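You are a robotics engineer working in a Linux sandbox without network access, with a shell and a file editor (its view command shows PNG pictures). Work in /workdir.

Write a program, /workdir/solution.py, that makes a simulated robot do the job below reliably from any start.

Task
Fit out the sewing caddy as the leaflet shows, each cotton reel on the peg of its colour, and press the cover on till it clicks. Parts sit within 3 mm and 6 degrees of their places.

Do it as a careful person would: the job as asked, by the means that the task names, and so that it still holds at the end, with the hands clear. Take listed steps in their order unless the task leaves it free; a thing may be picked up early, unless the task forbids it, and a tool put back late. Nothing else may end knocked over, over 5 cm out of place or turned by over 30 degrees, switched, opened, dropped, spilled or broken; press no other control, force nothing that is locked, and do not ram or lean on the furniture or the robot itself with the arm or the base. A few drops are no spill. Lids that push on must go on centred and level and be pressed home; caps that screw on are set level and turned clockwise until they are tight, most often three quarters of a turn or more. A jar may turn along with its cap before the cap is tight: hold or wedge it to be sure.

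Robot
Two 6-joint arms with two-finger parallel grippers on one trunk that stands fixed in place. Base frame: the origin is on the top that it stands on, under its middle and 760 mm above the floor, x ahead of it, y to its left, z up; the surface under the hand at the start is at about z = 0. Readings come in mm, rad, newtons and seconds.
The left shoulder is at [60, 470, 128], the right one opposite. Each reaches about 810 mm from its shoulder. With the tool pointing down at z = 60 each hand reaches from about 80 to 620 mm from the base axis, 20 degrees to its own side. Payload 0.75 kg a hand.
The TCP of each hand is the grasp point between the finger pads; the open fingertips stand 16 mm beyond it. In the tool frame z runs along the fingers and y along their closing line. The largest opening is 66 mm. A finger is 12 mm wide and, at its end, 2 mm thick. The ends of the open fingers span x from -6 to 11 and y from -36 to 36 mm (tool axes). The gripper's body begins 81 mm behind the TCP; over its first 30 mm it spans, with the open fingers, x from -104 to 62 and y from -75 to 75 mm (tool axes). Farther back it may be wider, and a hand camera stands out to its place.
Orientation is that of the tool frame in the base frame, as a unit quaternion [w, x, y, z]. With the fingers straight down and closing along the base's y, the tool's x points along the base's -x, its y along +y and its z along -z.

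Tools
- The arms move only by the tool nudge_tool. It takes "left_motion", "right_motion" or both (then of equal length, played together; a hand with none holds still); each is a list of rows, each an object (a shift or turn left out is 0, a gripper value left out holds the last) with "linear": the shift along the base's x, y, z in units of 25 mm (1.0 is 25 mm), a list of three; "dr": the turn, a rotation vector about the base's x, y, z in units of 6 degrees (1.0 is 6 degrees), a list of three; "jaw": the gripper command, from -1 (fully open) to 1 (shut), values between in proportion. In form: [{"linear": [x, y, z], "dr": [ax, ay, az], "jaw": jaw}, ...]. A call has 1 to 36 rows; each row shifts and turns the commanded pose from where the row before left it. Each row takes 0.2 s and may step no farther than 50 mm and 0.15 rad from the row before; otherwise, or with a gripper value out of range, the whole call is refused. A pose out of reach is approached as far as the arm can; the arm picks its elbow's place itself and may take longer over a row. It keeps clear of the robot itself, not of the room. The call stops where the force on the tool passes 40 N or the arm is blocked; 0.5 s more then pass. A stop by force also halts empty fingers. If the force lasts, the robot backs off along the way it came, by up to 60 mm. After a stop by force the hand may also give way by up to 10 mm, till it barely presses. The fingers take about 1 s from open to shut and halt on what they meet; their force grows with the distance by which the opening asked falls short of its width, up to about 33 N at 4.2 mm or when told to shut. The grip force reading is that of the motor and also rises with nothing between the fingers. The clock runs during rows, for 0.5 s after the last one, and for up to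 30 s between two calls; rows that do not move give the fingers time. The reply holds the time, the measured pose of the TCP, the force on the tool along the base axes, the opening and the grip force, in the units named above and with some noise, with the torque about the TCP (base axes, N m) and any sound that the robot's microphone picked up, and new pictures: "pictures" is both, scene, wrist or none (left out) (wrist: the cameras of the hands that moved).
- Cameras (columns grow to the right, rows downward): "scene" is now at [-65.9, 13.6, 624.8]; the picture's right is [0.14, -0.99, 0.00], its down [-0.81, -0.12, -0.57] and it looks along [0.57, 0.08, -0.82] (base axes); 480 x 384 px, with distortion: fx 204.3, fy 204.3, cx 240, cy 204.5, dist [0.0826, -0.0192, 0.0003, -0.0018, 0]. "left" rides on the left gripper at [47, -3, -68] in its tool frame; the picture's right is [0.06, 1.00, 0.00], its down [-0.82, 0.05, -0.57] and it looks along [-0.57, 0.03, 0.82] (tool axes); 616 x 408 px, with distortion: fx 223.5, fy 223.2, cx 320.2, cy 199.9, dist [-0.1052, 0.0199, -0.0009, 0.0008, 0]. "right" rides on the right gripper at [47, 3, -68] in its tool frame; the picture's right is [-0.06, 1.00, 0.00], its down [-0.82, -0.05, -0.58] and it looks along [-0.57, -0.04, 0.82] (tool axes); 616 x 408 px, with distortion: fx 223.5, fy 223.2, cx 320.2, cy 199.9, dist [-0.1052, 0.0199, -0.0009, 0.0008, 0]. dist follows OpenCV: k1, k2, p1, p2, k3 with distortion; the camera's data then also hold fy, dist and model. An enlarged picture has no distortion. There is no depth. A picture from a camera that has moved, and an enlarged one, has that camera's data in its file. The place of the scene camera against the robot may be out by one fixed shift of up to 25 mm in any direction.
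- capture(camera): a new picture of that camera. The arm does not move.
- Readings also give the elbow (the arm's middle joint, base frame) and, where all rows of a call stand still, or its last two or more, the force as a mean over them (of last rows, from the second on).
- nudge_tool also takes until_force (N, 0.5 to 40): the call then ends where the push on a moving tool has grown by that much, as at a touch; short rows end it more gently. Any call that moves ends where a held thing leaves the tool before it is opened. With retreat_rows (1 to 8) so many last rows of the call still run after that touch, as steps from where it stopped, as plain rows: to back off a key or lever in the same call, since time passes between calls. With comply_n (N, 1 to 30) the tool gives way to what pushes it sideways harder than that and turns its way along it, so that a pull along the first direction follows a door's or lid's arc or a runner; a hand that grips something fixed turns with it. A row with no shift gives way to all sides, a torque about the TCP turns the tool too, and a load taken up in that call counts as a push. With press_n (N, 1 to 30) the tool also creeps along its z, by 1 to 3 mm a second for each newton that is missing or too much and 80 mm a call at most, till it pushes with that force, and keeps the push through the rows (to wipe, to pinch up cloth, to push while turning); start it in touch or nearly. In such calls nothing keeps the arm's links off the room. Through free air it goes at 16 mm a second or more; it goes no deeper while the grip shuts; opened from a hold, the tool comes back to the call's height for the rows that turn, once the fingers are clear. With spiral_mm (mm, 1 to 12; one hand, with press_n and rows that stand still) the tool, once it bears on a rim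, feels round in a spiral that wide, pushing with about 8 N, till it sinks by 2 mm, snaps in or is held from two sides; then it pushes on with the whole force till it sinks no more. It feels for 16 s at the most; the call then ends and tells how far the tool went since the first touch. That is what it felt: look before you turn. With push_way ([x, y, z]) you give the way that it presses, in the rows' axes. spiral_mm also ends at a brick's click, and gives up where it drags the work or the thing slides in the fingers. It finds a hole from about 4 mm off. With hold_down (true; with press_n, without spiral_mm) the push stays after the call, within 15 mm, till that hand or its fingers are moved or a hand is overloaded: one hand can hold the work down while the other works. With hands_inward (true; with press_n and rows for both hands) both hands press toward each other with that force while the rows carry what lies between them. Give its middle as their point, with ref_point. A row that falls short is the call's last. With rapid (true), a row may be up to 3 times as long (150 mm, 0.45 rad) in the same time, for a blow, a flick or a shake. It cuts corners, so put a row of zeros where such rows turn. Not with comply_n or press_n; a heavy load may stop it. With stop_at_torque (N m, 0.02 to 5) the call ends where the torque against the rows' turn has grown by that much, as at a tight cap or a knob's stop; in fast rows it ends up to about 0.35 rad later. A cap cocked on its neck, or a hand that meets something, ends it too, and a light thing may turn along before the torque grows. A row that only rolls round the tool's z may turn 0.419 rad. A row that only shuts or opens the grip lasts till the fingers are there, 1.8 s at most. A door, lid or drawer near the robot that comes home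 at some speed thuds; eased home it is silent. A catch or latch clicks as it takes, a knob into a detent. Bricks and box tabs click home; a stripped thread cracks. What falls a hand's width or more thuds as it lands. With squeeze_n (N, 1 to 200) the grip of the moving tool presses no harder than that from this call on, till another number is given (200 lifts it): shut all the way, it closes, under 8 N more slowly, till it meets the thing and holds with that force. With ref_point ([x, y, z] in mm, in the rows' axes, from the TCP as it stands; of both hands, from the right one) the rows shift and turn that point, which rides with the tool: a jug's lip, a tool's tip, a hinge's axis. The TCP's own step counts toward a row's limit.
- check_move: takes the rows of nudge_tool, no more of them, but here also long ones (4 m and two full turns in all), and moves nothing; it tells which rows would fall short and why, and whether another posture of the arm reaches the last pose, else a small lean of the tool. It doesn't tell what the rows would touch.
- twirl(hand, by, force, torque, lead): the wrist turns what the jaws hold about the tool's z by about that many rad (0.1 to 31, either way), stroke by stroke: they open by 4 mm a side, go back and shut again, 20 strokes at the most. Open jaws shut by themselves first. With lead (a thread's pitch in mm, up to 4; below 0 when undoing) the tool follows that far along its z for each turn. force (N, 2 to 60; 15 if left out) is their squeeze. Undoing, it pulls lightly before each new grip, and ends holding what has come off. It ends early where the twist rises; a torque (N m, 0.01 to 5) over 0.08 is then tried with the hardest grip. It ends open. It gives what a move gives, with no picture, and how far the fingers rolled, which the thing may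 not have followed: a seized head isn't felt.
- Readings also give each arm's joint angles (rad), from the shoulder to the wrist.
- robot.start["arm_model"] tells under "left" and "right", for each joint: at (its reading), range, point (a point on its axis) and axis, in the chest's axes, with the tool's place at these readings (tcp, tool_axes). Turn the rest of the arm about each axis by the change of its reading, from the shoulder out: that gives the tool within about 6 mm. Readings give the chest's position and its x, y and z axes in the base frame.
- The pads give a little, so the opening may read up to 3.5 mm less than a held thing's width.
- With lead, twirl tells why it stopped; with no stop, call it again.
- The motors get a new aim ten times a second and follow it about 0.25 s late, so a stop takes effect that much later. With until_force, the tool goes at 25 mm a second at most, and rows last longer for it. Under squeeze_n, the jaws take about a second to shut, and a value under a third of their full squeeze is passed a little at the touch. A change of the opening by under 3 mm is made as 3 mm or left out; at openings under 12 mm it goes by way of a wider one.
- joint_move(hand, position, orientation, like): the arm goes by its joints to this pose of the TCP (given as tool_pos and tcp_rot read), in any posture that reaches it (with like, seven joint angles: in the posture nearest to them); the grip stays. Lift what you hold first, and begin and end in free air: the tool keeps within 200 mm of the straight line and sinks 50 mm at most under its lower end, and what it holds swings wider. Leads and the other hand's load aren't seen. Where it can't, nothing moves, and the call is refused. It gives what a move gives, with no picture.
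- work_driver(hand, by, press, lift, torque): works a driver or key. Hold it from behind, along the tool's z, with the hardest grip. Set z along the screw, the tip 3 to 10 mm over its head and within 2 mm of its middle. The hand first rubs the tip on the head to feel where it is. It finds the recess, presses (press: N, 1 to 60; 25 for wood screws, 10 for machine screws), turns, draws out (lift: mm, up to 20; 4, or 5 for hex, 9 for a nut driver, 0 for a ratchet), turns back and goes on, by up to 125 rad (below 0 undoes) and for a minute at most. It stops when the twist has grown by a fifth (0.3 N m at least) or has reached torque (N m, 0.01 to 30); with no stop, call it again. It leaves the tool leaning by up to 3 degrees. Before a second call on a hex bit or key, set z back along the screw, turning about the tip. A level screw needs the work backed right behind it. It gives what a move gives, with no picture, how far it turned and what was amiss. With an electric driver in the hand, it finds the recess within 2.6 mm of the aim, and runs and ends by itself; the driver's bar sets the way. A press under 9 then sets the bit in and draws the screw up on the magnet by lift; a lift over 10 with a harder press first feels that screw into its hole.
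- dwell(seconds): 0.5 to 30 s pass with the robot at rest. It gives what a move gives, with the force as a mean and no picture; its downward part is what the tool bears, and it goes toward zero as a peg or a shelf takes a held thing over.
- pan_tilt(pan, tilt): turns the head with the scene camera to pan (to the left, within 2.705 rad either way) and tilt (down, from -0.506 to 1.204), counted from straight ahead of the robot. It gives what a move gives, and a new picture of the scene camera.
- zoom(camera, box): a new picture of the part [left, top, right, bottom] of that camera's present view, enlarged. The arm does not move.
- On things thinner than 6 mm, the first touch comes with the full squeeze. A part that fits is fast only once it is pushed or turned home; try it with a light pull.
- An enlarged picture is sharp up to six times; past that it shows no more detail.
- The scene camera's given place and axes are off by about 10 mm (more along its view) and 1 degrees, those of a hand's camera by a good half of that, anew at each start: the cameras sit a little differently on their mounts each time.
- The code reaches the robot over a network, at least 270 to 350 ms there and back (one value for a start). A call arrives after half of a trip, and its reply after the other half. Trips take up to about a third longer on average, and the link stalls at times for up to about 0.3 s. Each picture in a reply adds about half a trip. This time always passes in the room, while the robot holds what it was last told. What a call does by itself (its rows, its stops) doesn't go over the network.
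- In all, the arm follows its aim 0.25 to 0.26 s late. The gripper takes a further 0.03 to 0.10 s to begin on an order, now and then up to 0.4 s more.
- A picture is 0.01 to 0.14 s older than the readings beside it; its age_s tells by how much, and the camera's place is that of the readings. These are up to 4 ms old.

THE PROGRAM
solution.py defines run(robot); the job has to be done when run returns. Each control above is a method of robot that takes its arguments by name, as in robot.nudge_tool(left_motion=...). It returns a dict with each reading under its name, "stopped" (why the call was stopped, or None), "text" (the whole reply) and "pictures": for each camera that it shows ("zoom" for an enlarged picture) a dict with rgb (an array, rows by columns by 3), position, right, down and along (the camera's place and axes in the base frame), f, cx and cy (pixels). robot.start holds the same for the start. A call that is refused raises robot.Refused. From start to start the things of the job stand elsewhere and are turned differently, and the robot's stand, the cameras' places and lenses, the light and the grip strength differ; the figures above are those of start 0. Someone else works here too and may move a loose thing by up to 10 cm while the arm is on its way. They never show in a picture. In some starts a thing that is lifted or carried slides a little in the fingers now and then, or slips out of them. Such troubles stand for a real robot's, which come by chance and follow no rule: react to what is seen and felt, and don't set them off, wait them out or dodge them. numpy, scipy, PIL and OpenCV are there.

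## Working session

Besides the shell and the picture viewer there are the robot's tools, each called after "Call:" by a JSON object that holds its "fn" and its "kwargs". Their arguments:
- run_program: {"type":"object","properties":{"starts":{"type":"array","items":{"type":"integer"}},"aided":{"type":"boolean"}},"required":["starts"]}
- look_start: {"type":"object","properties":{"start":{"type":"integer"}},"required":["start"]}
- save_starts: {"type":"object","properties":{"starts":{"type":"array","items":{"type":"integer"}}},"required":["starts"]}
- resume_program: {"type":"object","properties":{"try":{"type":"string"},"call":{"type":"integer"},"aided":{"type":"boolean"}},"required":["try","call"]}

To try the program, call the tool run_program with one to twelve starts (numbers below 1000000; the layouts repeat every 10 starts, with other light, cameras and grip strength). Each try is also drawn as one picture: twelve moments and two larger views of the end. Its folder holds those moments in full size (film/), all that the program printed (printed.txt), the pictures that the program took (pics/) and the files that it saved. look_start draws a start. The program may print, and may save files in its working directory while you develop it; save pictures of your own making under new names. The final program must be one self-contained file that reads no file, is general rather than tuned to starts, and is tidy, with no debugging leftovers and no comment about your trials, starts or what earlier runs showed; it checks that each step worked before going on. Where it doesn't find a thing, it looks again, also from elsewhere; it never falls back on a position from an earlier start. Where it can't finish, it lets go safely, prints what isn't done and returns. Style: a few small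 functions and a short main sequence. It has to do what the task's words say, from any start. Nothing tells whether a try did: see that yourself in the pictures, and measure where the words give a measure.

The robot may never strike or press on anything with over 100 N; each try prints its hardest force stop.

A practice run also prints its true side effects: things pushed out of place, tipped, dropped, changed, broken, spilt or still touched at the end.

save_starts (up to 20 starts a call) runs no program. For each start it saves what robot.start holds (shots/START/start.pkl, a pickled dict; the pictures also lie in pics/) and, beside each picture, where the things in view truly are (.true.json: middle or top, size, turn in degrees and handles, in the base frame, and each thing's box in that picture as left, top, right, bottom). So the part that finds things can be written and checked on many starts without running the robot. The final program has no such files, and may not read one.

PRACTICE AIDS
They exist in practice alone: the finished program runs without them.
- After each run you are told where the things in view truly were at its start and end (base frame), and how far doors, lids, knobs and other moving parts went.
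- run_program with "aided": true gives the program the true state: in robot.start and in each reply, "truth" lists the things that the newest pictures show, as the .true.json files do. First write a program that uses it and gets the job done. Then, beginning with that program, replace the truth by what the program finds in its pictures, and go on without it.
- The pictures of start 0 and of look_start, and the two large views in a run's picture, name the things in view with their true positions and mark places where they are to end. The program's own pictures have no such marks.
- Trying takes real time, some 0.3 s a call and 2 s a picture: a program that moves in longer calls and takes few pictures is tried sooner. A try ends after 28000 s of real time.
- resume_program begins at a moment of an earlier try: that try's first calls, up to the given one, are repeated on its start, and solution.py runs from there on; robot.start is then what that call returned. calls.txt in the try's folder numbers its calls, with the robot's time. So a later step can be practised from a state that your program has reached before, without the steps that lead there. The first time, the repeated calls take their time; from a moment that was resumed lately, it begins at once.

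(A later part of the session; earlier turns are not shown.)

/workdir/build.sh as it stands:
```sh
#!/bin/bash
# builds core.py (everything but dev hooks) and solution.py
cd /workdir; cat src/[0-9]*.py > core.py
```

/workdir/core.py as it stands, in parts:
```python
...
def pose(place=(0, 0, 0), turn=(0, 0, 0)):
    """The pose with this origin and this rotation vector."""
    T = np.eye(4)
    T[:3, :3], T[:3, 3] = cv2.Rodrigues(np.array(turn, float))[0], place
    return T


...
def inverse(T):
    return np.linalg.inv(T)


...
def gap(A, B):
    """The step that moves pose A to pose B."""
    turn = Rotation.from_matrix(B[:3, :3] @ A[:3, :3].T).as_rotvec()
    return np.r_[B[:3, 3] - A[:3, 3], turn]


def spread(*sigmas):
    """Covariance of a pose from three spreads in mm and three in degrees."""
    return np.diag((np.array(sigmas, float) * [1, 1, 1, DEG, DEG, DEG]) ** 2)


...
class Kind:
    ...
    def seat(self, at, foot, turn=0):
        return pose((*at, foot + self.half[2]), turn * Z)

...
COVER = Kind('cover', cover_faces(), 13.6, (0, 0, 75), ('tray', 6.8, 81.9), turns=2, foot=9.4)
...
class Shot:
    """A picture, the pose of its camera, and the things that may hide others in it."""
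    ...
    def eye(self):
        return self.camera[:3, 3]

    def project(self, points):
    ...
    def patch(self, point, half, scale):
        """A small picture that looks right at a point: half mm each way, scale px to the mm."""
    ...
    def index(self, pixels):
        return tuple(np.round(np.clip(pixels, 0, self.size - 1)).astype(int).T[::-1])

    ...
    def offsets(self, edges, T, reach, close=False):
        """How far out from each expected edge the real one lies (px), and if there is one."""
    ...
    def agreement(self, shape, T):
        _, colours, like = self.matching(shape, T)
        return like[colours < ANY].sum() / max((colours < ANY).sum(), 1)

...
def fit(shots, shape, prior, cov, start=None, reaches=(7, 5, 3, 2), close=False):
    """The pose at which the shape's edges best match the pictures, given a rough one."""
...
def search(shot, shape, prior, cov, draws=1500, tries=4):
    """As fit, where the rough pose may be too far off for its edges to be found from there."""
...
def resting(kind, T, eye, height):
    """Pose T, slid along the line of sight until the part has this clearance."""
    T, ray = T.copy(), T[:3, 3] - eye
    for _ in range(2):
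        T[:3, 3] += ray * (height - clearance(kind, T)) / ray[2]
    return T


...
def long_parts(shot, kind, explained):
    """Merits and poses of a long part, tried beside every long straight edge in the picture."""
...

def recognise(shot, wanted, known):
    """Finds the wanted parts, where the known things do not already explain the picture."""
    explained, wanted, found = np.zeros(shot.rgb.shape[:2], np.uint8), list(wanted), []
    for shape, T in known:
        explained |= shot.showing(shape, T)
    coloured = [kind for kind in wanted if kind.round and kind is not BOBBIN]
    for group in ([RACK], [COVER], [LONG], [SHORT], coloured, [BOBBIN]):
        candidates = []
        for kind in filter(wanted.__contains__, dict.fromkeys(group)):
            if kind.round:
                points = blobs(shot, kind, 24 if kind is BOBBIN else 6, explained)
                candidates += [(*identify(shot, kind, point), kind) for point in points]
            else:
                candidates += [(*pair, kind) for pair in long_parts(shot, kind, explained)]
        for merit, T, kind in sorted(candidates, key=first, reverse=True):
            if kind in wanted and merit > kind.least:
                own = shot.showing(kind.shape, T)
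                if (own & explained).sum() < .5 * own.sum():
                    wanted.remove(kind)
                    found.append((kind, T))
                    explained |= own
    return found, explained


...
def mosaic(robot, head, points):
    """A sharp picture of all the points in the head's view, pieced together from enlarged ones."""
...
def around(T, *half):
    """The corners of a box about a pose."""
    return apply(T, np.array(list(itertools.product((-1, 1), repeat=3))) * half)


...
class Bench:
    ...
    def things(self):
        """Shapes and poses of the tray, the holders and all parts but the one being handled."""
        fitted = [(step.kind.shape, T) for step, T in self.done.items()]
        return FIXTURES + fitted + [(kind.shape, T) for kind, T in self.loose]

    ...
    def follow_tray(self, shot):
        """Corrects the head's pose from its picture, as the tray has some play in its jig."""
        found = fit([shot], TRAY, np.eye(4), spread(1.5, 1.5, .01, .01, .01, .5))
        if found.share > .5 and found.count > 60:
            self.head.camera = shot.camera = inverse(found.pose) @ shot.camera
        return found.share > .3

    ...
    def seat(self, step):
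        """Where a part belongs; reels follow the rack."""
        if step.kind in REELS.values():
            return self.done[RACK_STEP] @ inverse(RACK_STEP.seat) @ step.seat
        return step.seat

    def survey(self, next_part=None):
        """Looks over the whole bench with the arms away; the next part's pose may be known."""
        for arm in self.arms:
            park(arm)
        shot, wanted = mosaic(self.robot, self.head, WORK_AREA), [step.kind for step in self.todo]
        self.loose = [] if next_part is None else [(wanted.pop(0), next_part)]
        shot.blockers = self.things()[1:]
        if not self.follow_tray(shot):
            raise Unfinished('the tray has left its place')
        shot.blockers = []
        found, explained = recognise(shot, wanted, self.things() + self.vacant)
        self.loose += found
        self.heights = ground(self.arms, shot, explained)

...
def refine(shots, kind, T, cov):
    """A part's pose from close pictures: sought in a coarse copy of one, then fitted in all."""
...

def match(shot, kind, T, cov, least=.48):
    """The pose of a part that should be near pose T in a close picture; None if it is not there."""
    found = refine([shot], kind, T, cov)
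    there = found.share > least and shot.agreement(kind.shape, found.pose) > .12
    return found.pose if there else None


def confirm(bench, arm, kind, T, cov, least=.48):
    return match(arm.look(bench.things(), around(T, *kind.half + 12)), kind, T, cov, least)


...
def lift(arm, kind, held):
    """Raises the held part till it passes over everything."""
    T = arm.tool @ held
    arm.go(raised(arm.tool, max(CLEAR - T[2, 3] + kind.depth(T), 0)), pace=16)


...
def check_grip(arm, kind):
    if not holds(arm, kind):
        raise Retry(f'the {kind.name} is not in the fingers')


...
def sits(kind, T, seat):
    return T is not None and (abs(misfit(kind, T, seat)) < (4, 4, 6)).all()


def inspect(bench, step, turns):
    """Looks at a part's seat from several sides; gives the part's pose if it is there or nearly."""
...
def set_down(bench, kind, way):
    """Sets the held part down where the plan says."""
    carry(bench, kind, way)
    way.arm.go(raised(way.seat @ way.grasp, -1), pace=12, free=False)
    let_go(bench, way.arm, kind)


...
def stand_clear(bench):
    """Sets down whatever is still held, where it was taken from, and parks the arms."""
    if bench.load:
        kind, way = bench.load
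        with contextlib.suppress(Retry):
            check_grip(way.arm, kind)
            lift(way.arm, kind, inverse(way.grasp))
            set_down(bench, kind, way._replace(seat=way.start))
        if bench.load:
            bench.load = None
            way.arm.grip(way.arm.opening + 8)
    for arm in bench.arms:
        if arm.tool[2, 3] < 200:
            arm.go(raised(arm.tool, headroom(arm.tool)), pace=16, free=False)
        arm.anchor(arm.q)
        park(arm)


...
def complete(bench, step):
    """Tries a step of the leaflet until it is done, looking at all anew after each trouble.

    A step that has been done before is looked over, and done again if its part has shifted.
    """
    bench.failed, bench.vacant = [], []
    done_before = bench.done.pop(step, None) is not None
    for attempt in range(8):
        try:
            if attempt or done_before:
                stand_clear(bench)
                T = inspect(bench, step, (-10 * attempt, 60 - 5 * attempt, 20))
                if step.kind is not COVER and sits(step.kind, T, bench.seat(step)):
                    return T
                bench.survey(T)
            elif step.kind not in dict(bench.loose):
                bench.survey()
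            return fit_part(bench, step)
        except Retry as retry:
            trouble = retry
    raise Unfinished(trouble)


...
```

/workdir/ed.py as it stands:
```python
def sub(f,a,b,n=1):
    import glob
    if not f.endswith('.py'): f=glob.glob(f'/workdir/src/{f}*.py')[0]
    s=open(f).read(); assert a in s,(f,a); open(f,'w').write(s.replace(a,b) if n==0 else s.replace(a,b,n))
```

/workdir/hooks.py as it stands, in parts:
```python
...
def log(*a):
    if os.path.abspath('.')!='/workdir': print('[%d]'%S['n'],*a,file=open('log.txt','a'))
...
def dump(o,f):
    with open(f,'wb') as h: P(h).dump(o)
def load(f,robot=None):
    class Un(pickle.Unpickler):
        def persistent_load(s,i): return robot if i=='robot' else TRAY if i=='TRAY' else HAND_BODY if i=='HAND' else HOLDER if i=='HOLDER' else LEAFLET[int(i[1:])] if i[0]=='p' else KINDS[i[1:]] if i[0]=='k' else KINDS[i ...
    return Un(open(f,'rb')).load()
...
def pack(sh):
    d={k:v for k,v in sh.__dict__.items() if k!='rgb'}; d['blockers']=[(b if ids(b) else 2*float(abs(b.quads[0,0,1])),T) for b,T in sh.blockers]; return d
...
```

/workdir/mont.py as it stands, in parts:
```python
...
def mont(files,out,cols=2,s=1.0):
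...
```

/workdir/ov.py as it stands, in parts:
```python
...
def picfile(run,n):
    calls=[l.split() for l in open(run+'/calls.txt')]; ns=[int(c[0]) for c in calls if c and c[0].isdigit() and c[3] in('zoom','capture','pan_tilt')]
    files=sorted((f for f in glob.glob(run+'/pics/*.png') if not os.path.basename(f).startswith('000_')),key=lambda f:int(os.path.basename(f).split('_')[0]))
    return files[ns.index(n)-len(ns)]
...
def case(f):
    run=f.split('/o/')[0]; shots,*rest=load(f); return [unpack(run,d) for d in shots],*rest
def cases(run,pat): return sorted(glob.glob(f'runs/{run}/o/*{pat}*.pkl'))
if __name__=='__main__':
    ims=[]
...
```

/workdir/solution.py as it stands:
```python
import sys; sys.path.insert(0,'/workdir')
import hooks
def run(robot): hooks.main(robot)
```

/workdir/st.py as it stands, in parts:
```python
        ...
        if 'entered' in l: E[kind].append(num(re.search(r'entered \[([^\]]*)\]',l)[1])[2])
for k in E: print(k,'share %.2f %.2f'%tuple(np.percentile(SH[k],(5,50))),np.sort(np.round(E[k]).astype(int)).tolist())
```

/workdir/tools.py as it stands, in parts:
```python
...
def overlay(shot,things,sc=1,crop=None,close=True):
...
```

View /workdir/v/b.png

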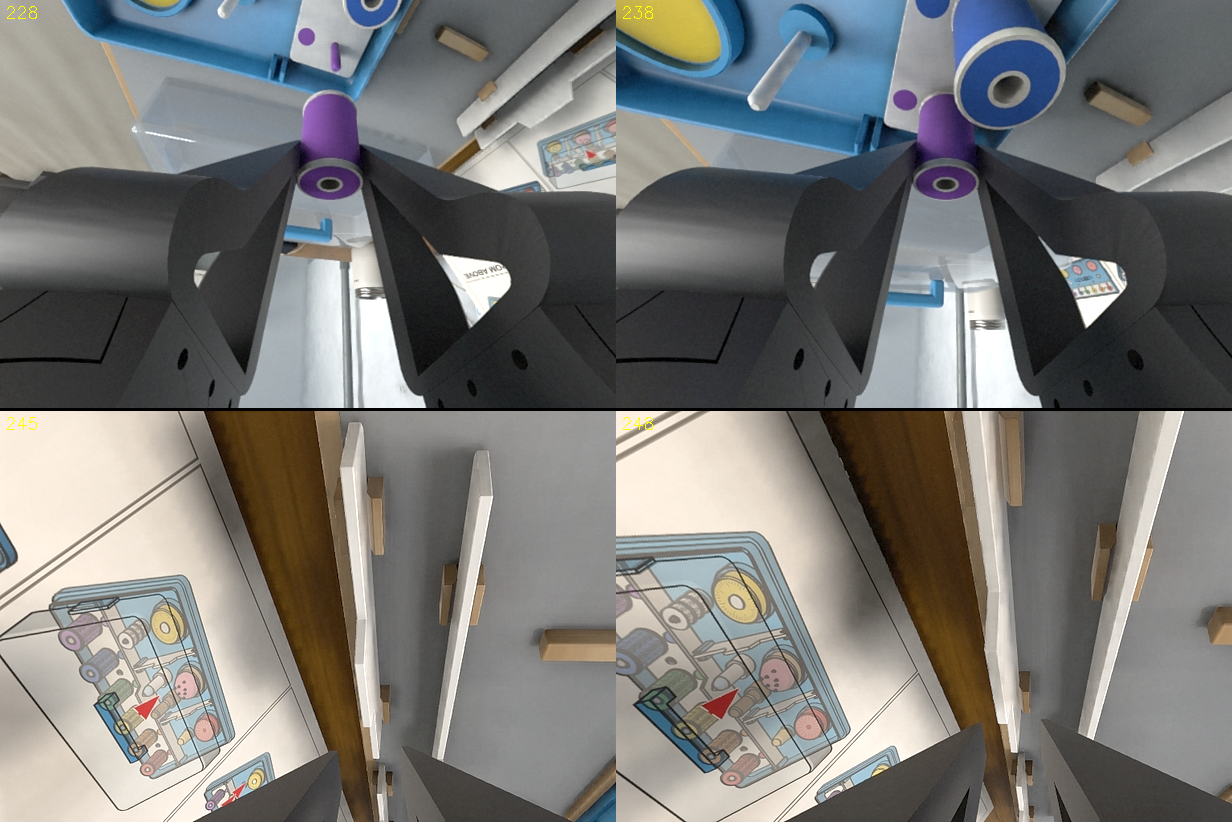

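```bash
cd /workdir && export OMP_NUM_THREADS=1 OPENBLAS_NUM_THREADS=1; cat runs/0[234]*/log.txt | grep RETRY | sed 's/^\[[0-9]*\] //' | sort | uniq -c | sort -rn | head -50; ls runs/0[34]*/o/*cover* | wc -l; grep -h "refine cover" runs/0[34]*/log.txt | awk '{print $NF}' | sort | uniq -c; grep -c "survey missing" runs/0[34]*/log.txt | wc -l; grep -ho "('cover'[^)]*)" runs/0[234]*/log.txt | sort | uniq -c | sort -rn
```

```text
     25 RETRY the bobbin is not in the fingers
     23 RETRY the bobbin cannot be gripped
     15 RETRY the pin cushion is not in the fingers
     14 RETRY the cover is not in the fingers
     13 RETRY the bobbin is not where it was
     12 RETRY the yellow reel is not in the fingers
     12 RETRY the thimble is not in the fingers
     12 RETRY the short divider is not in the fingers
     12 RETRY the red reel is not in the fingers
     12 RETRY the chalk pencil is not in the fingers
     12 RETRY the blue reel is not in the fingers
     12 RETRY GAVEUP short divider skipped
     11 RETRY the yellow reel cannot be gripped
     11 RETRY the hand does not get round the blue reel
      9 RETRY the yellow reel was not found
      9 RETRY the tape measure is not where it was
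      9 RETRY the long divider does not go in
      8 RETRY the tape measure is not in the fingers
      8 RETRY the needle wheel is not in the fingers
      8 RETRY the needle case is not in the fingers
      7 RETRY the pin cushion was not found
      7 RETRY the chalk pencil cannot be gripped
      6 RETRY the long divider is not in the fingers
      6 RETRY the chalk pencil was not found
      6 RETRY GAVEUP long divider skipped
      5 RETRY the tape measure was not found
      5 RETRY the needle wheel is not where it was
      5 RETRY the needle case was not found
      5 RETRY the long divider could not be gripped
      4 RETRY the red reel is not where it was
      4 RETRY the purple reel is not in the fingers
      4 RETRY the orange reel is not in the fingers
      4 RETRY the needle case is not where it was
      4 RETRY the needle case cannot be gripped
      4 RETRY the hand does not get round the long divider
      4 RETRY the green reel is not in the fingers
      4 RETRY the bobbin was not found
      4 RETRY the bobbin could not be gripped
      4 RETRY the blue reel cannot be gripped
      3 RETRY the tape measure does not go in
      3 RETRY the reel rack is not in the fingers
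      3 RETRY the purple reel is not where it was
      3 RETRY the hand does not get round the pin cushion
      3 RETRY the cover does not sit right
      3 RETRY the blue reel was not found
      3 RETRY GAVEUP bobbin the bobbin cannot be gripped
      2 RETRY the short divider cannot be gripped
      2 RETRY the orange reel is not where it was
      2 RETRY the needle wheel was not found
      2 RETRY the hand does not get round the short divider
324
     14 confirm<inspect
     66 confirm<pick
     25 confirm<sight
    178 in_hand<look_at_seat
     41 sight<approach
73
    132 ('cover', 69, -257, 50, 0)
     83 ('cover', 68, -257, 50, 0)
     66 ('cover', 69, -256, 50, 0)
     30 ('cover', 68, -257, 51, 0)
     12 ('cover', 69, -257, 51, 0)
     11 ('cover', 68, -258, 50, 0)
      6 ('cover', 69, -258, 50, 0)
      2 ('cover', 68, -256, 50, 0)
      1 ('cover', 70, -255, 52, 0)
      1 ('cover', 68, -259, 50, 0)
      1 ('cover', 68, -258, 51, 0)
      1 ('cover', 67, -257, 51, 0)
      1 ('cover', 66, -258, 51, 0)
      1 ('cover', 66, -257, 50, 0)
```

```bash
cd /workdir && export OMP_NUM_THREADS=1 OPENBLAS_NUM_THREADS=1; cat > t64.py <<'E'
from ov import *
import re
def sights(pat,runs):
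    for run in sorted(glob.glob('runs/'+runs)):
        if not os.path.exists(run+'/log.txt'): continue
        for l in open(run+'/log.txt'):
            m=re.match(r'\[(\d+)\]   refine ('+pat+r') .*share (\S+).*sight',l)
            if m and float(m[3])>.48:
                f='%s/o/%04d_%s.pkl'%(run,int(m[1]),m[2].replace(' ','_'))
                if os.path.exists(f): yield f
def evidence(shot,kind,T):
    edges=shot.edges(kind.shape,T,True)
    if not len(edges[0]): return 0
    off,found,_=shot.offsets(edges,T,3,True)
    return (2*(found&(abs(off)<1.5))-1).sum()
if __name__=='__main__':
  for f in sights(sys.argv[1],sys.argv[2]):
    shots,kind,T,cov,R=case(f); t=time.time()
    ss=np.arange(-96,97,8)
    e=np.array([evidence(shots[0],kind,R@pose(s*Y)) for s in ss])
    print(f[5:17],'best',ss[e.argmax()],'margin',e[12]-e[abs(ss)>12].max(),e[::2],'%.1fs'%(time.time()-t))
E
python t64.py cover '0[34]*'
```

```text
030_start40/ best 0 margin 84 [  48   32   56   82   75   53  173   73   65   35  -69 -128 -135] 0.2s
030_start41/ best 0 margin 53 [-180 -172  -16    4   20   37  127   16   57   72   47   27   30] 0.2s
030_start42/ best 0 margin 26 [-191 -105   -8    5   44   46  107   41   81   49   32    7    5] 0.2s
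030_start42/ best 0 margin 46 [-209 -120  -12    4   33   32  106   22   60   47   21   19   -4] 0.1s
030_start43/ best 0 margin 50 [-180 -137   21   16   26   45  117   51   50   52   49   21   22] 0.2s
030_start44/ best 0 margin 78 [  15   22   34   20   31   42  120    6   -4  -17  -22  -95 -199] 0.1s
030_start45/ best 0 margin 50 [-176 -123    3   19   29   34  128   18   78   43   23   11   -7] 0.1s
030_start46/ best 0 margin 76 [-181 -155   34   16   39   60  144   39   68   68   42   19   42] 0.2s
030_start47/ best 0 margin 59 [  15   32   57   64   62   36  143   66   44   50   13 -152 -147] 0.2s
030_start48/ best 0 margin 41 [  31   37   54   50   51   73  114   38   21    7   21  -10 -144] 0.2s
030_start49/ best 0 margin 50 [  26   18   48   90   68   33  140   80   59   18    0 -143 -174] 0.1s
030_start50/ best 0 margin 65 [  22   25   32   58   40   57  123   16    9   -9  -26 -170 -199] 0.2s
030_start51/ best 0 margin 56 [  25   17   36   64   56   71  133   49   48   42   23 -106 -137] 0.2s
031_start100 best 0 margin 46 [-144  -27  -18   -4    2   25  104   58   52   43   31   29   19] 0.2s
031_start100 best 0 margin 19 [-151  -13   -2   -2   23   29  110   91   49   43   39   31   15] 0.2s
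031_start100 best 0 margin 81 [  39   32   49   78   68   47  159   54   40   41   13 -131 -151] 0.2s
031_start100 best 0 margin 59 [-175 -139   25   19   41   62  148   71   66   57   63   29   30] 0.1s
031_start100 best 0 margin 65 [-185 -138   -3   25   30   51  141   29   60   65   51   20   11] 0.1s
031_start100 best 0 margin 66 [-154 -117   16   34   45   57  150   30   60   58   42   28   21] 0.2s
031_start100 best 0 margin 54 [-185  -52   26   20   44   38  124   54   70   64   35   29   12] 0.1s
031_start100 best 0 margin 40 [-174  -66    8    7   32   29  122   52   82   68   45   26   46] 0.1s
031_start100 best 0 margin 64 [-161  -65   19   19   38   40  152   51   88   65   56   25   41] 0.1s
031_start100 best 0 margin 69 [  17   37   43   73   84   40  153   43   27   26   12  -99 -170] 0.1s
032_start100 best 0 margin 66 [-174 -161   13   31   54   65  142   68   61   70   71   39   36] 0.2s
032_start101 best 0 margin 57 [  32   44   60   55   57   76  133   62   56   16   20  -23 -148] 0.1s
033_start102 best 0 margin 75 [  16   33   51   73   75   34  150   54   51   37   15 -160 -169] 0.2s
033_start103 best 0 margin 59 [-157 -121    0   22   37   39  144   31   60   78   37    9   37] 0.1s
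033_start103 best 0 margin 64 [-181 -147   -6   15   38   66  142   33   78   71   38   28   37] 0.2s
034_start52/ best 0 margin 71 [-180 -131    7   23   33   37  128   18   57   42   29   14    4] 0.2s
034_start53/ best 0 margin 58 [  36   39   69   58   51   74  141   58   35   20   15 -118 -177] 0.2s
034_start54/ best 0 margin 59 [  31   19   48   44   47   51  123   31   24    2    3 -163 -198] 0.2s
034_start55/ best 0 margin 75 [  42   25   54   90   78   51  165   78   70   58   14 -117 -126] 0.2s
034_start56/ best 0 margin 34 [-184  -83   21   10   43   45  128   65   59   64   71   29   38] 0.2s
034_start57/ best 0 margin 82 [  -6    6   20   48   51   47  144   60   47   25  -21 -180 -183] 0.2s
034_start58/ best 0 margin 88 [-143 -136  -19   38   56   69  163   40   75   75   48   29   37] 0.2s
034_start59/ best 0 margin 43 [-144  -16   31   10   24   42  128   74   55   53   63   49   27] 0.2s
034_start60/ best 0 margin 54 [-195 -165  -10    1   24   48  121   23   56   55   42   27   29] 0.1s
034_start61/ best 0 margin 79 [-171 -136   -1    8   36   59  150   64   69   57   71   42   25] 0.2s
034_start62/ best 0 margin 63 [-203 -172   12   18   39   36  136   26   73   52   23    8   -4] 0.2s
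034_start63/ best 0 margin 43 [  38   39   61   52   55   59  129   50   35   24   33  -58 -168] 0.2s
037_start64/ best 0 margin 62 [-184 -172    3   14   41   30  127    3   33   50   20   12   25] 0.2s
037_start65/ best 0 margin 94 [-140 -112   19   54   47   51  165   22   60   70   44   41   26] 0.2s
037_start65/ best 0 margin 78 [-178 -120    2   20   43   50  159   33   75   69   51   30   16] 0.2s
037_start66/ best 0 margin 59 [-174 -114   -4   32   44   50  133   26   74   52   33   17    6] 0.2s
037_start67/ best 0 margin 42 [-161 -100    9   38   24   40  110   30   61   53   37   26   -2] 0.2s
037_start68/ best 0 margin 71 [  22   10   36   72   58   24  143   42   28   23  -30 -141 -163] 0.2s
037_start69/ best 0 margin 59 [-146 -148   13   23   57   70  148   36   74   89   56   26   43] 0.2s
037_start70/ best 0 margin 54 [  41   21   40   72   61   67  126   42   27   13   -4 -136 -163] 0.1s
037_start71/ best 0 margin 40 [  29   42   62   58   67   97  137   55   36   14   14 -156 -153] 0.1s
037_start72/ best 0 margin 73 [-182 -157   12   41   49   65  141   27   68   60   53   27   11] 0.1s
037_start73/ best 0 margin 68 [  42   22   57   79   67   31  147   78   62   30   17 -138 -169] 0.2s
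037_start74/ best 0 margin 52 [-158 -146   15   17   20   53  118   66   64   59   61   36   20] 0.1s
037_start75/ best 0 margin 50 [ 23  22  41  59  46  65 115  35  41  14   0  12 -90] 0.1s
040_start76/ best 0 margin 39 [-164  -94   11   16   48   49  125   67   60   54   63   31   30] 0.2s
040_start77/ best 0 margin 66 [-165  -99    9   24   34   45  125   20   46   50   49   35   14] 0.2s
040_start78/ best 0 margin 54 [-194  -54  -28  -17   -4   17   99   39   27   45   22   10   22] 0.2s
040_start79/ best 0 margin 57 [  20   11   37   33   38   52  109   30   10  -16  -15 -161 -214] 0.2s
040_start80/ best 0 margin 46 [  39   42   57   55   61   88  134   52    5   12   -6 -111 -178] 0.2s
040_start81/ best 0 margin 49 [-157 -156   -9   31   50   76  144   43   80   67   52   20   46] 0.2s
040_start82/ best 0 margin 63 [-181  -75   12    8   32   45  118   42   55   55   41   14   22] 0.2s
040_start83/ best 0 margin 60 [-157 -130   13   19   42   48  143   73   57   58   64   40   31] 0.2s
040_start84/ best 0 margin 61 [  38   43   64   55   59   73  134   56   35    9   -2  -67 -182] 0.2s
040_start85/ best 0 margin 57 [-188 -130   -5   12   23   28  127   13   52   47   45   11   12] 0.2s
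040_start86/ best 0 margin 61 [  31   25   58   54   46   14  133   40   37   11   -4 -156 -204] 0.2s
040_start87/ best 0 margin 53 [-176  -56   11   31   18   49  123   43   50   53   46   17    8] 0.2s
042_start96/ best 0 margin 50 [-163 -133   30   15   53   56  132   56   64   78   43   23   39] 0.2s
```

```bash
cd /workdir && export OMP_NUM_THREADS=1 OPENBLAS_NUM_THREADS=1; cat > t65.py <<'E'
from t64 import *
import collections
rng=np.random.default_rng(1)
def lengthwise(shot, kind, T, cov):
    fits = [fit([shot], kind.shape, T @ pose(shift * Y), cov, reaches=(7, 5, 3, 3), close=True) for shift in range(-96, 97, 8)]
    e=np.array([f.count * (2 - 1 / max(f.share, .01)) for f in fits])
    return fits,e
out=collections.Counter()
for f in list(sights(sys.argv[1],sys.argv[2]))[::int(sys.argv[3])]:
    shots,kind,T,cov,R=case(f); t=time.time()
    G=T@pose(rng.uniform(-60,60)*Y)
    fits,e=lengthwise(shots[0],kind,G,cov)
    d=np.array([(inverse(R)@x.pose)[1,3] for x in fits])
    k=e.argmax(); near=abs(d)<6
    bad=abs(d[k])>4; out[bad]+=1
    mg=e[near].max()-e[abs(d)>10].max() if near.any() else -999
    if bad or mg<20: print(f[5:17],kind.name,'best %.1f'%d[k],'margin %.0f'%mg,'e %.0f'%e[k],'%.1fs'%(time.time()-t))
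print(out)
E
python t65.py cover '0[34]*' 1; python t65.py 'reel rack' '0[34]*' 3;  python t65.py 'long divider' '0[34]*' 3;  python t65.py 'short divider' '0[34]*' 6
```

```text
031_start100 cover best 0.1 margin 17 e 102 0.4s
034_start54/ cover best 1.3 margin 9 e 86 0.5s
034_start59/ cover best 4.1 margin 5 e 54 0.4s
034_start60/ cover best -0.0 margin 19 e 81 0.5s
037_start72/ cover best -1.6 margin 17 e 116 0.4s
040_start79/ cover best 2.6 margin 19 e 104 0.5s
Counter({np.False_: 65, np.True_: 1})
Counter({np.False_: 25})
030_start40/ long divider best -9.4 margin 1 e 83 0.3s
030_start43/ long divider best -0.2 margin 9 e 41 0.4s
030_start46/ long divider best 18.9 margin -0 e 79 0.3s
031_start100 long divider best -42.8 margin -19 e 21 0.3s
031_start100 long divider best 6.7 margin 23 e 94 0.3s
033_start102 long divider best 0.6 margin 19 e 109 0.3s
033_start103 long divider best -6.5 margin 2 e 73 0.4s
033_start103 long divider best 24.9 margin -4 e 51 0.3s
034_start55/ long divider best 7.0 margin 5 e 86 0.4s
034_start62/ long divider best 0.0 margin 10 e 109 0.3s
035_start53/ long divider best 0.5 margin 4 e 83 0.3s
035_start58/ long divider best -44.0 margin -32 e 39 0.3s
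035_start58/ long divider best -36.7 margin -7 e 23 0.5s
035_start58/ long divider best -8.1 margin -2 e 66 0.3s
036_start58/ long divider best 0.6 margin 19 e 95 0.3s
037_start66/ long divider best -1.3 margin 8 e 104 0.3s
037_start68/ long divider best -0.6 margin 11 e 99 0.3s
037_start71/ long divider best 3.8 margin 16 e 91 0.3s
037_start74/ long divider best 0.2 margin 11 e 107 0.3s
039_start56/ long divider best -0.1 margin 11 e 99 0.3s
039_start68/ long divider best 17.6 margin -2 e 102 0.3s
040_start77/ long divider best -1.0 margin 18 e 99 0.3s
040_start80/ long divider best -7.5 margin -0 e 49 0.4s
040_start83/ long divider best 4.0 margin 17 e 105 0.4s
040_start86/ long divider best 0.1 margin 10 e 99 0.4s
Counter({np.False_: 17, np.True_: 13})
030_start43/ short divider best 149.0 margin -32 e 24 0.3s
030_start46/ short divider best 48.9 margin -11 e 33 0.3s
030_start49/ short divider best 146.2 margin -47 e 42 0.4s
031_start100 short divider best 6.7 margin -2 e 62 0.4s
035_start53/ short divider best 34.5 margin -15 e 23 0.4s
036_start53/ short divider best 41.0 margin -64 e 25 0.3s
037_start64/ short divider best 61.9 margin -39 e 17 0.3s
037_start67/ short divider best -5.1 margin 20 e 57 0.3s
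037_start73/ short divider best 13.3 margin -15 e 22 0.4s
039_start53/ short divider best -29.8 margin -15 e 26 0.3s
040_start82/ short divider best -97.5 margin -78 e 38 0.4s
040_start85/ short divider best -23.6 margin -25 e 31 0.3s
042_start96/ short divider best -45.0 margin -33 e 32 0.3s
Counter({np.True_: 13, np.False_: 12})
```

```bash
cd /workdir && export OMP_NUM_THREADS=1 OPENBLAS_NUM_THREADS=1; cat > t66.py <<'E'
from ov import *
def pic(run,n):
    f=picfile(run,n); j=json.load(open(f[:-3]+'json')); j['rgb']=np.array(Image.open(f).convert('RGB')); return j
class Fake:
    def __init__(s,run,n): s.run,s.n=run,n-1
    def zoom(s,**k): s.n+=1; return {'pictures':{'zoom':pic(s.run,s.n)}}
if __name__=='__main__':
    bench,_=load(glob.glob('runs/042_start96/state_19*')[0])
    print(pic('runs/041_start96',700).keys())
    shot=mosaic(Fake('runs/041_start96',700),bench.head,WORK_AREA)
    bench.loose=[]
    known=bench.things()
    t=time.time(); print(RAW['recognise'](shot,[COVER],known)[0],time.time()-t)
    print([(round(m,2),T[:3,3]) for m,T in long_parts(shot,COVER,np.zeros(shot.rgb.shape[:2],np.uint8))])
    px=shot.project(around(pose(),160,220,60)); lo,hi=px.min(0).astype(int),px.max(0).astype(int)
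    cv2.imwrite('v/a.png',np.uint8(np.clip(shot.rgb[lo[1]:hi[1],lo[0]:hi[0],::-1],0,255)))
    pickle.dump((shot.rgb,pack(shot)),open('askew0.pkl','wb'))
E
python t66.py
```

```text
dict_keys(['position', 'right', 'down', 'along', 'f', 'cx', 'cy', 'age_s', 'rgb'])
[] 2.3945581912994385
[(np.float64(0.33), array([ 24.6, -29.6,  50.6])), (np.float64(0.06), array([-45.2, 115.2,  50.3])), (np.float64(0.04), array([-115.1,   24.2,   50.4])), (np.float64(0.06), array([-71.9, 114.9,  50.5])), (np.float64(0.02), array([ -5.3, 119. ,  50.3])), (np.float64(0.02), array([-28.2, -69.4,  50.4])), (np.float64(0.01), array([-14.8,  14.8,  50.4])), (np.float64(0.06), array([ 44.5, -41.2,  52.2])), (np.float64(0.04), array([196.6, -96.6,  50.7])), (np.float64(0.01), array([-157.8,   49.3,   50.4])), (np.float64(0.03), array([-122. ,  -26. ,   50.1])), (np.float64(0.04), array([-115. ,    5.5,   50.5])), (np.float64(0.07), array([44. , 51. , 52.8])), (np.float64(0.0), array([-79.5,  -2.3,  50.3])), (np.float64(0.0), array([-91.5,  -5. ,  50.4])), (np.float64(0.0), array([-10.6, -32. ,  50.4]))]
```

View /workdir/v/a.png

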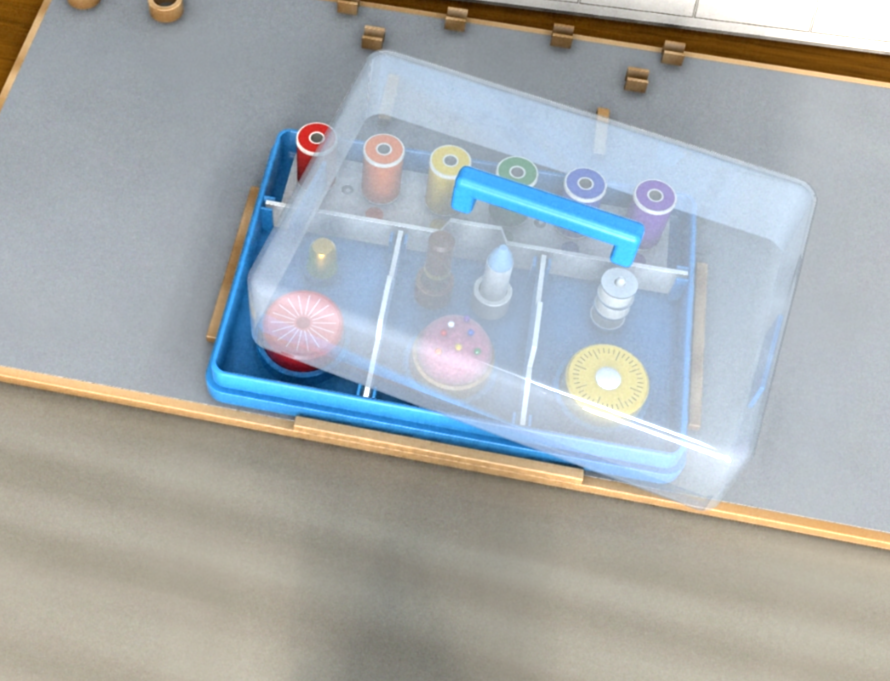

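```bash
cd /workdir && export OMP_NUM_THREADS=1 OPENBLAS_NUM_THREADS=1; cat > t67.py <<'E'
from t66 import *
rgb,d=pickle.load(open(sys.argv[1],'rb'))
shot=Shot({'rgb':rgb,'f':1,'cx':0,'cy':0},d['camera']); shot.__dict__.update(d); shot.rgb=rgb
m,T=max(long_parts(shot,COVER,np.zeros(shot.rgb.shape[:2],np.uint8)),key=first)
ims=[]
for h in (0,12,24,36,48,60):
    t=time.time()
    G=resting(COVER,T,shot.eye,h); cov=spread(3,3,5,4,4,2)
    found=RAW['refine']([shot],COVER,G,cov) if sys.argv[2]=='r' else search(shot,COVER.shape,G,cov)
    print(h,'%.2f'%found.share,found.count,'%.2f'%shot.agreement(COVER.shape,found.pose),gap(pose(),found.pose)/U,'%.1fs'%(time.time()-t))
    ims.append(overlay(shot.patch(T[:3,3],190,1.3),[(COVER.shape,found.pose)]))
mont(ims,'v/a.png',3,1)
E
python t67.py askew0.pkl s; python t67.py askew0.pkl r
```

```text
0 0.44 144 0.97 [ 12.  -32.4  64.   -1.8  -0.8 -12.8] 0.2s
12 0.79 243 0.97 [  0.9 -31.5  77.1   0.2   0.1 -11. ] 0.2s
24 0.80 247 0.97 [  0.9 -31.4  77.2   0.2   0.2 -11.1] 0.2s
36 0.81 249 0.97 [  0.7 -31.4  77.4   0.1   0.1 -11.1] 0.2s
48 0.81 257 0.97 [  0.6 -31.4  77.6   0.2   0.1 -11. ] 0.2s
60 0.41 135 0.85 [-22.3 -24.9 106.    2.7   2.2  -8.9] 0.2s
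0 0.51 197 0.87 [ 25.8 -26.3  49.6  -1.   -1.8 -12. ] 0.4s
12 0.78 276 0.97 [  1.  -31.4  77.1   0.2   0.2 -11. ] 0.1s
24 0.79 289 0.97 [  0.8 -31.4  77.3   0.2   0.2 -11.1] 0.1s
36 0.79 289 0.97 [  0.8 -31.4  77.4   0.2   0.2 -11.1] 0.1s
48 0.80 291 0.97 [  0.7 -31.4  77.5   0.2   0.2 -11.1] 0.1s
60 0.47 200 0.79 [-18.4 -22.9 101.8  -0.    2.1 -11.5] 0.4s
```

View /workdir/v/a.png

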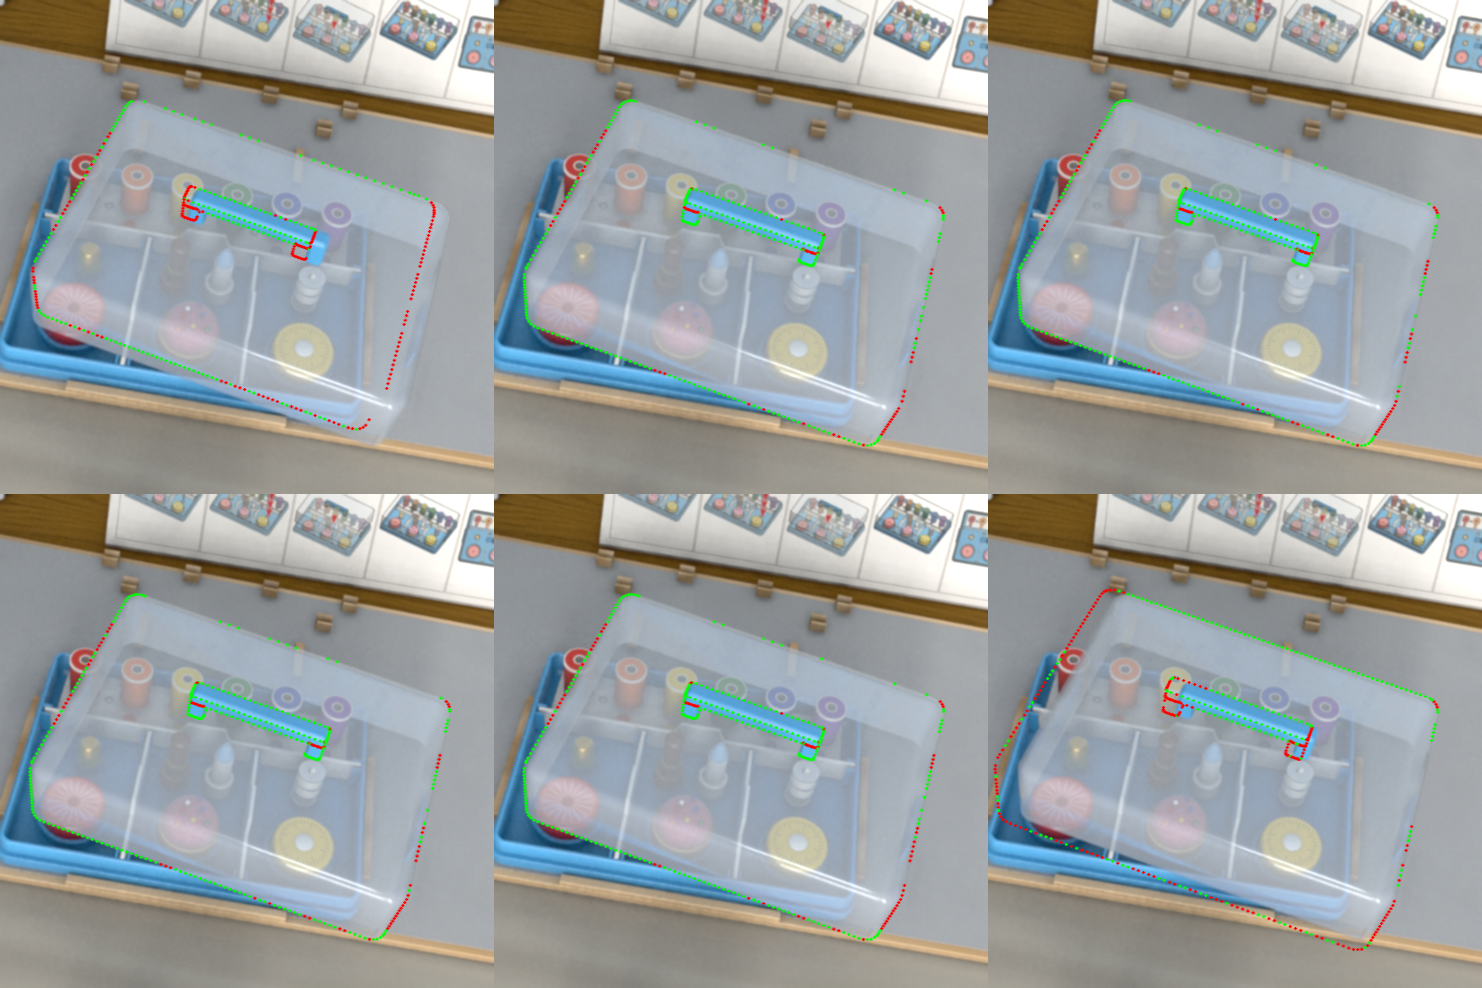

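```bash
cd /workdir && export OMP_NUM_THREADS=1 OPENBLAS_NUM_THREADS=1; cp -r src src_041; cat > e.py <<'E'
from ed import sub
sub('35','''def recognise(shot, wanted, known):''','''def find_cover(shot):
    """The cover's pose, though it may lie aslant on the caddy; None if it does not show."""
    rough = long_parts(shot, COVER, np.zeros(shot.rgb.shape[:2], np.uint8))
    results = [(COVER.least, None)]
    for (_, T), height in itertools.product(sorted(rough, key=first)[-3:], range(0, 61, 15)):
        guess = resting(COVER, T, shot.eye, height)
        found = search(shot, COVER.shape, guess, spread(3, 3, 5, 4, 4, 2))
        results.append((found.share * shot.agreement(COVER.shape, found.pose), found.pose))
    return max(results, key=first)[1]


def recognise(shot, wanted, known):''')
sub('60','''        self.loose = [] if next_part is None''','''        if wanted == [COVER]:
            next_part = find_cover(shot)
        self.loose = [] if next_part is None''')
sub('60','''        if not self.follow_tray(shot):
''','''        if not self.follow_tray(shot) and COVER in wanted:   # else the cover may hide it
''')
sub('60','''def match(shot, kind, T, cov, least=.48):
    """The pose of a part that should be near pose T in a close picture; None if it is not there."""
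    found = refine([shot], kind, T, cov)
''','''def lengthwise(shot, shape, T):
    """The pose along its length at which most edges of a shape are there and fewest are missing."""
    fits = [fit([shot], shape, T @ pose(shift * Y), spread(4, 4, 2, 1, 1, 2), close=True)
            for shift in range(-100, 101, 5)]
    return max(fits, key=lambda found: found.count * (2 - 1 / max(found.share, .01))).pose


def match(shot, kind, T, cov, least=.48):
    """The pose of a part that should be near pose T in a close picture; None if it is not there."""
    if kind is COVER:   # its sides would also match if it had been pushed along them
        T = lengthwise(shot, kind.shape, T)
    found = refine([shot], kind, T, cov)
''')
sub('70','''        with contextlib.suppress(Retry):
            check_grip(way.arm, kind)
            lift(way.arm, kind, inverse(way.grasp))
            set_down(bench, kind, way._replace(seat=way.start))
''','''        with contextlib.suppress(Retry):
            if way.arm.opening < kind.width:   # a wider opening tells of a part that is twisted
                check_grip(way.arm, kind)
            lift(way.arm, kind, inverse(way.grasp))
            set_down(bench, kind, way._replace(seat=way.start))
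''')
sub('90','''                T = inspect(bench, step, (-10 * attempt, 60 - 5 * attempt, 20))
                if step.kind is not COVER and sits(step.kind, T, bench.seat(step)):
''','''                turns = () if step.kind is COVER else (-10 * attempt, 60 - 5 * attempt, 20)
                T = inspect(bench, step, turns)
                if sits(step.kind, T, bench.seat(step)):
''')
E
python e.py && ./build.sh && awk 'length>100' core.py; cat > t68.py <<'E'
from t64 import *
import collections
rng=np.random.default_rng(1)
def logged(pat,runs,who):
    for run in sorted(glob.glob('runs/'+runs)):
        if not os.path.exists(run+'/log.txt'): continue
        for l in open(run+'/log.txt'):
            m=re.match(r'\[(\d+)\]   refine ('+pat+r') .*share (\S+).*'+who,l)
            if m and float(m[3])>.48:
                f='%s/o/%04d_%s.pkl'%(run,int(m[1]),m[2].replace(' ','_'))
                if os.path.exists(f): yield f,float(m[3])
core.refine=RAW['refine']
for who in ('sight','pick'):
  for far in (0,1):
    E=[];sh=[]
    for f,s0 in logged('cover','0[34]*',who):
        shots,kind,T,cov,R=case(f)
        G=T@pose(far*rng.uniform(-70,70)*Y)
        r=core.refine(shots,kind,lengthwise(shots[0],kind.shape,G),cov)
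        d=gap(np.eye(4),inverse(R)@r.pose)/U; E.append(d); sh.append((s0,r.share))
        if abs(d).max()>3: print(f,d,'%.2f %.2f'%(s0,r.share))
    print(who,far,len(E),'rms',np.sqrt((np.array(E)**2).mean(0)),'shares min',100*np.min(sh,0),100*np.median(sh,0))
E
python t68.py
```

```text
sight 0 66 rms [0.1 0.6 0.4 0.1 0.2 0.1] shares min [70.  69.2] [83.  83.6]
sight 1 66 rms [0.1 0.7 0.2 0.1 0.1 0. ] shares min [70.  71.6] [83.  83.1]
runs/034_start57/o/0620_cover.pkl [ 0.   3.1 -0.1 -0.2 -0.  -0.1] 0.78 0.78
pick 0 66 rms [0.  0.7 0.1 0.1 0.  0. ] shares min [74.  72.2] [81.  81.6]
pick 1 66 rms [0.  0.7 0.1 0.1 0.  0. ] shares min [74.  72.5] [81.  81.1]
```

```bash
cd /workdir && export OMP_NUM_THREADS=1 OPENBLAS_NUM_THREADS=1; cat > t69.py <<'E'
import re
src=open('t68.py').read().split("for who in")[0]; exec(src)
bench,_=load(glob.glob('runs/042_start96/state_19*')[0])
res=[]
for f,s0 in list(logged('cover','0[34]*','sight'))[::2]:
    shots,kind,T,cov,R=case(f)
    a=rng.uniform(0,6.3); r=rng.uniform(15,90); G0=T@pose((r*np.cos(a),r*np.sin(a),0),rng.normal()*rng.choice([0,.15])*Z)
    row=[]
    for rise in (0,12,24,36,48):
        G=resting(kind,G0,bench.head.eye,rise)
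        x=core.refine(shots,kind,lengthwise(shots[0],kind.shape,G),cov)
        d=gap(np.eye(4),inverse(R)@x.pose)/U; ok=abs(d).max()<4; ag=shots[0].agreement(kind.shape,x.pose)
        row.append('%s%.2f/%.2f'%('+' if ok else ' ',x.share,ag))
        if not ok and ag>.12: res.append(x.share)
    print((inverse(R)@G0)[:2,3],*row)
print(100*np.sort(res)[::-1][:12])
E
python t69.py
```

```text
[-85.9  -7.9]  0.48/0.63  0.52/0.69  0.37/0.79  0.29/0.00  0.58/0.00
[-19.   46.1]  0.20/0.00  0.51/0.02  0.38/0.00  0.46/0.36  0.37/0.00
[-47.8  30.3]  0.19/0.00  0.25/0.00  0.22/0.00  0.58/0.00  0.40/0.00
[-38.1  -9.6]  0.25/0.00  0.36/0.00  0.48/0.00  0.48/0.00  0.40/0.27
[-16.6  45. ]  0.81/0.52  0.28/0.00  0.50/0.01  0.57/0.01  0.54/0.27
[ 7.3 33.9]  0.51/0.06  0.47/0.52  0.51/0.45  0.46/0.08  0.40/0.02
[-10.7  51. ]  0.79/0.66  0.42/0.59  0.43/0.52  0.35/0.00  0.44/0.00
[ -7.4 -55.3] +0.80/0.95  0.65/0.87  0.36/0.05  0.38/0.03  0.31/0.00
[46.2 74.3]  0.23/0.00  0.17/0.00  0.18/0.00  0.20/0.00  0.58/0.00
[-50.9 -51.7]  0.24/0.00  0.29/0.00  0.40/0.00  0.44/0.00  0.44/0.00
[15.4 -8.4]  0.52/0.04  0.53/0.02  0.58/0.01  0.50/0.00  0.57/0.00
[58.1 23.8]  0.23/0.00  0.32/0.00  0.30/0.00  0.34/0.00  0.44/0.00
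[-29.4 -19.6]  0.33/0.00  0.25/0.00  0.48/0.19  0.60/0.21  0.56/0.00
[-70.5  -5.9]  0.32/0.00  0.35/0.00  0.39/0.00  0.35/0.00  0.56/0.00
[ 28.5 -60.1]  0.41/0.00  0.29/0.00  0.23/0.00  0.51/0.00  0.53/0.20
[  8.9 -26.9]  0.73/0.58  0.39/0.16  0.54/0.53  0.37/0.12  0.34/0.00
[ 50.8 -62.2]  0.23/0.00  0.20/0.00  0.46/0.15  0.57/0.00  0.60/0.00
[-3.4 16.6] +0.88/0.94  0.58/0.88  0.20/0.00  0.46/0.01  0.32/0.00
[-13.4 -76.1]  0.64/0.79  0.45/0.09  0.50/0.47  0.47/0.40  0.33/0.40
[-48.  -57.4]  0.20/0.00  0.27/0.00  0.40/0.00  0.38/0.00  0.34/0.00
[29.3 42.1]  0.33/0.00  0.43/0.00  0.33/0.00  0.49/0.00  0.57/0.39
[-12.4  -5.2]  0.30/0.04  0.60/0.09  0.49/0.42  0.46/0.37  0.45/0.03
[ 67.9 -35.3]  0.22/0.00  0.31/0.00  0.45/0.37  0.55/0.05  0.75/0.07
[ 3.1 73.2]  0.20/0.00  0.25/0.00  0.26/0.00  0.36/0.00  0.25/0.00
[  7.7 -16.5]  0.65/0.61  0.46/0.69  0.52/0.60  0.45/0.00  0.42/0.00
[-29.1  25.5]  0.42/0.00  0.39/0.00  0.35/0.00  0.46/0.12  0.50/0.40
[18.2 40.3]  0.92/0.96  0.62/0.06  0.53/0.06  0.55/0.53  0.56/0.41
[-19.5  12.5]  0.32/0.02  0.56/0.03  0.36/0.00  0.37/0.00  0.46/0.28
[-53.   46.7]  0.23/0.00  0.25/0.06  0.40/0.37  0.41/0.31  0.39/0.03
[ 43.7 -46.3]  0.22/0.00  0.23/0.01  0.21/0.00  0.54/0.00  0.47/0.12
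[-30.5  48. ]  0.17/0.00  0.35/0.00  0.50/0.00  0.56/0.00  0.53/0.00
[ 2.6 34.8] +0.84/0.94  0.49/0.50  0.42/0.00  0.40/0.03  0.34/0.00
[-3.6 71.9]  0.66/0.55  0.33/0.00  0.25/0.00  0.36/0.00  0.56/0.00
[91.5 80.9 78.8 73.4 65.9 65.1 64.6 63.8 60.2 57.8 57.3 56.3]
```

```bash
cd /workdir && export OMP_NUM_THREADS=1 OPENBLAS_NUM_THREADS=1; cat > e.py <<'E'
from ed import sub
s=open([f for f in __import__('glob').glob('src/60*.py')][0]).read()
old=s[s.index('def lengthwise'):s.index('def confirm')]
sub('60',old,'''def shifted(shot, shape, T):
    """Whether a shape, whose sides match all along, matches best some way along from pose T."""
    fits = [fit([shot], shape, T @ pose(shift * Y), spread(4, 4, 2, 1, 1, 2), close=True)
            for shift in range(-100, 101, 5)]
    best = max(fits, key=lambda found: found.count * (2 - 1 / max(found.share, .01)))
    return np.linalg.norm(gap(T, best.pose)[:3]) > 12


def match(shot, kind, T, cov, least=.48):
    """The pose of a part that should be near pose T in a close picture; None if it is not there."""
    found = refine([shot], kind, T, cov)
    agreement = shot.agreement(kind.shape, found.pose)
    if kind is COVER and (found.share * agreement < .45 or shifted(shot, kind.shape, T)):
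        return None
    return found.pose if found.share > least and agreement > .12 else None


''')
E
python e.py && ./build.sh && awk 'length>100' core.py; cat > t69.py <<'E'
import re
src=open('t68.py').read().split("for who in")[0]; exec(src)
bench,_=load(glob.glob('runs/042_start96/state_19*')[0])
for who in ('sight','pick'):
  pos=[];neg=0;n=0
  for f,s0 in list(logged('cover','0[34]*',who)):
    shots,kind,T,cov,R=case(f)
    pos.append((core.match(shots[0],kind,T,cov) is not None,s0*shots[0].agreement(kind.shape,R)))
    a=rng.choice([np.pi/2,-np.pi/2,rng.uniform(0,6.3)]); r=rng.uniform(15,90); G0=T@pose((r*np.cos(a),r*np.sin(a),0),rng.normal()*rng.choice([0,0,.15])*Z)
    n+=1
    for rise in (0,12,24,36,48)[:5 if who=='sight' else 1]:
        x=core.match(shots[0],kind,resting(kind,G0,bench.head.eye,rise) if rise else G0,cov)
        if x is not None: neg+=1; print(who,'false',(inverse(R)@G0)[:2,3],rise,gap(np.eye(4),inverse(R)@x)/U); break
  print(who,'accepted',sum(p for p,_ in pos),'of',len(pos),'least merit',100*np.sort([m for _,m in pos])[:5],'false',neg,n)
E
python t69.py
```

```text
sight accepted 66 of 66 least merit [65.6 66.  67.8 70.3 70.6] false 0 66
pick accepted 66 of 66 least merit [69.4 70.3 72.1 72.1 72.3] false 0 66
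```

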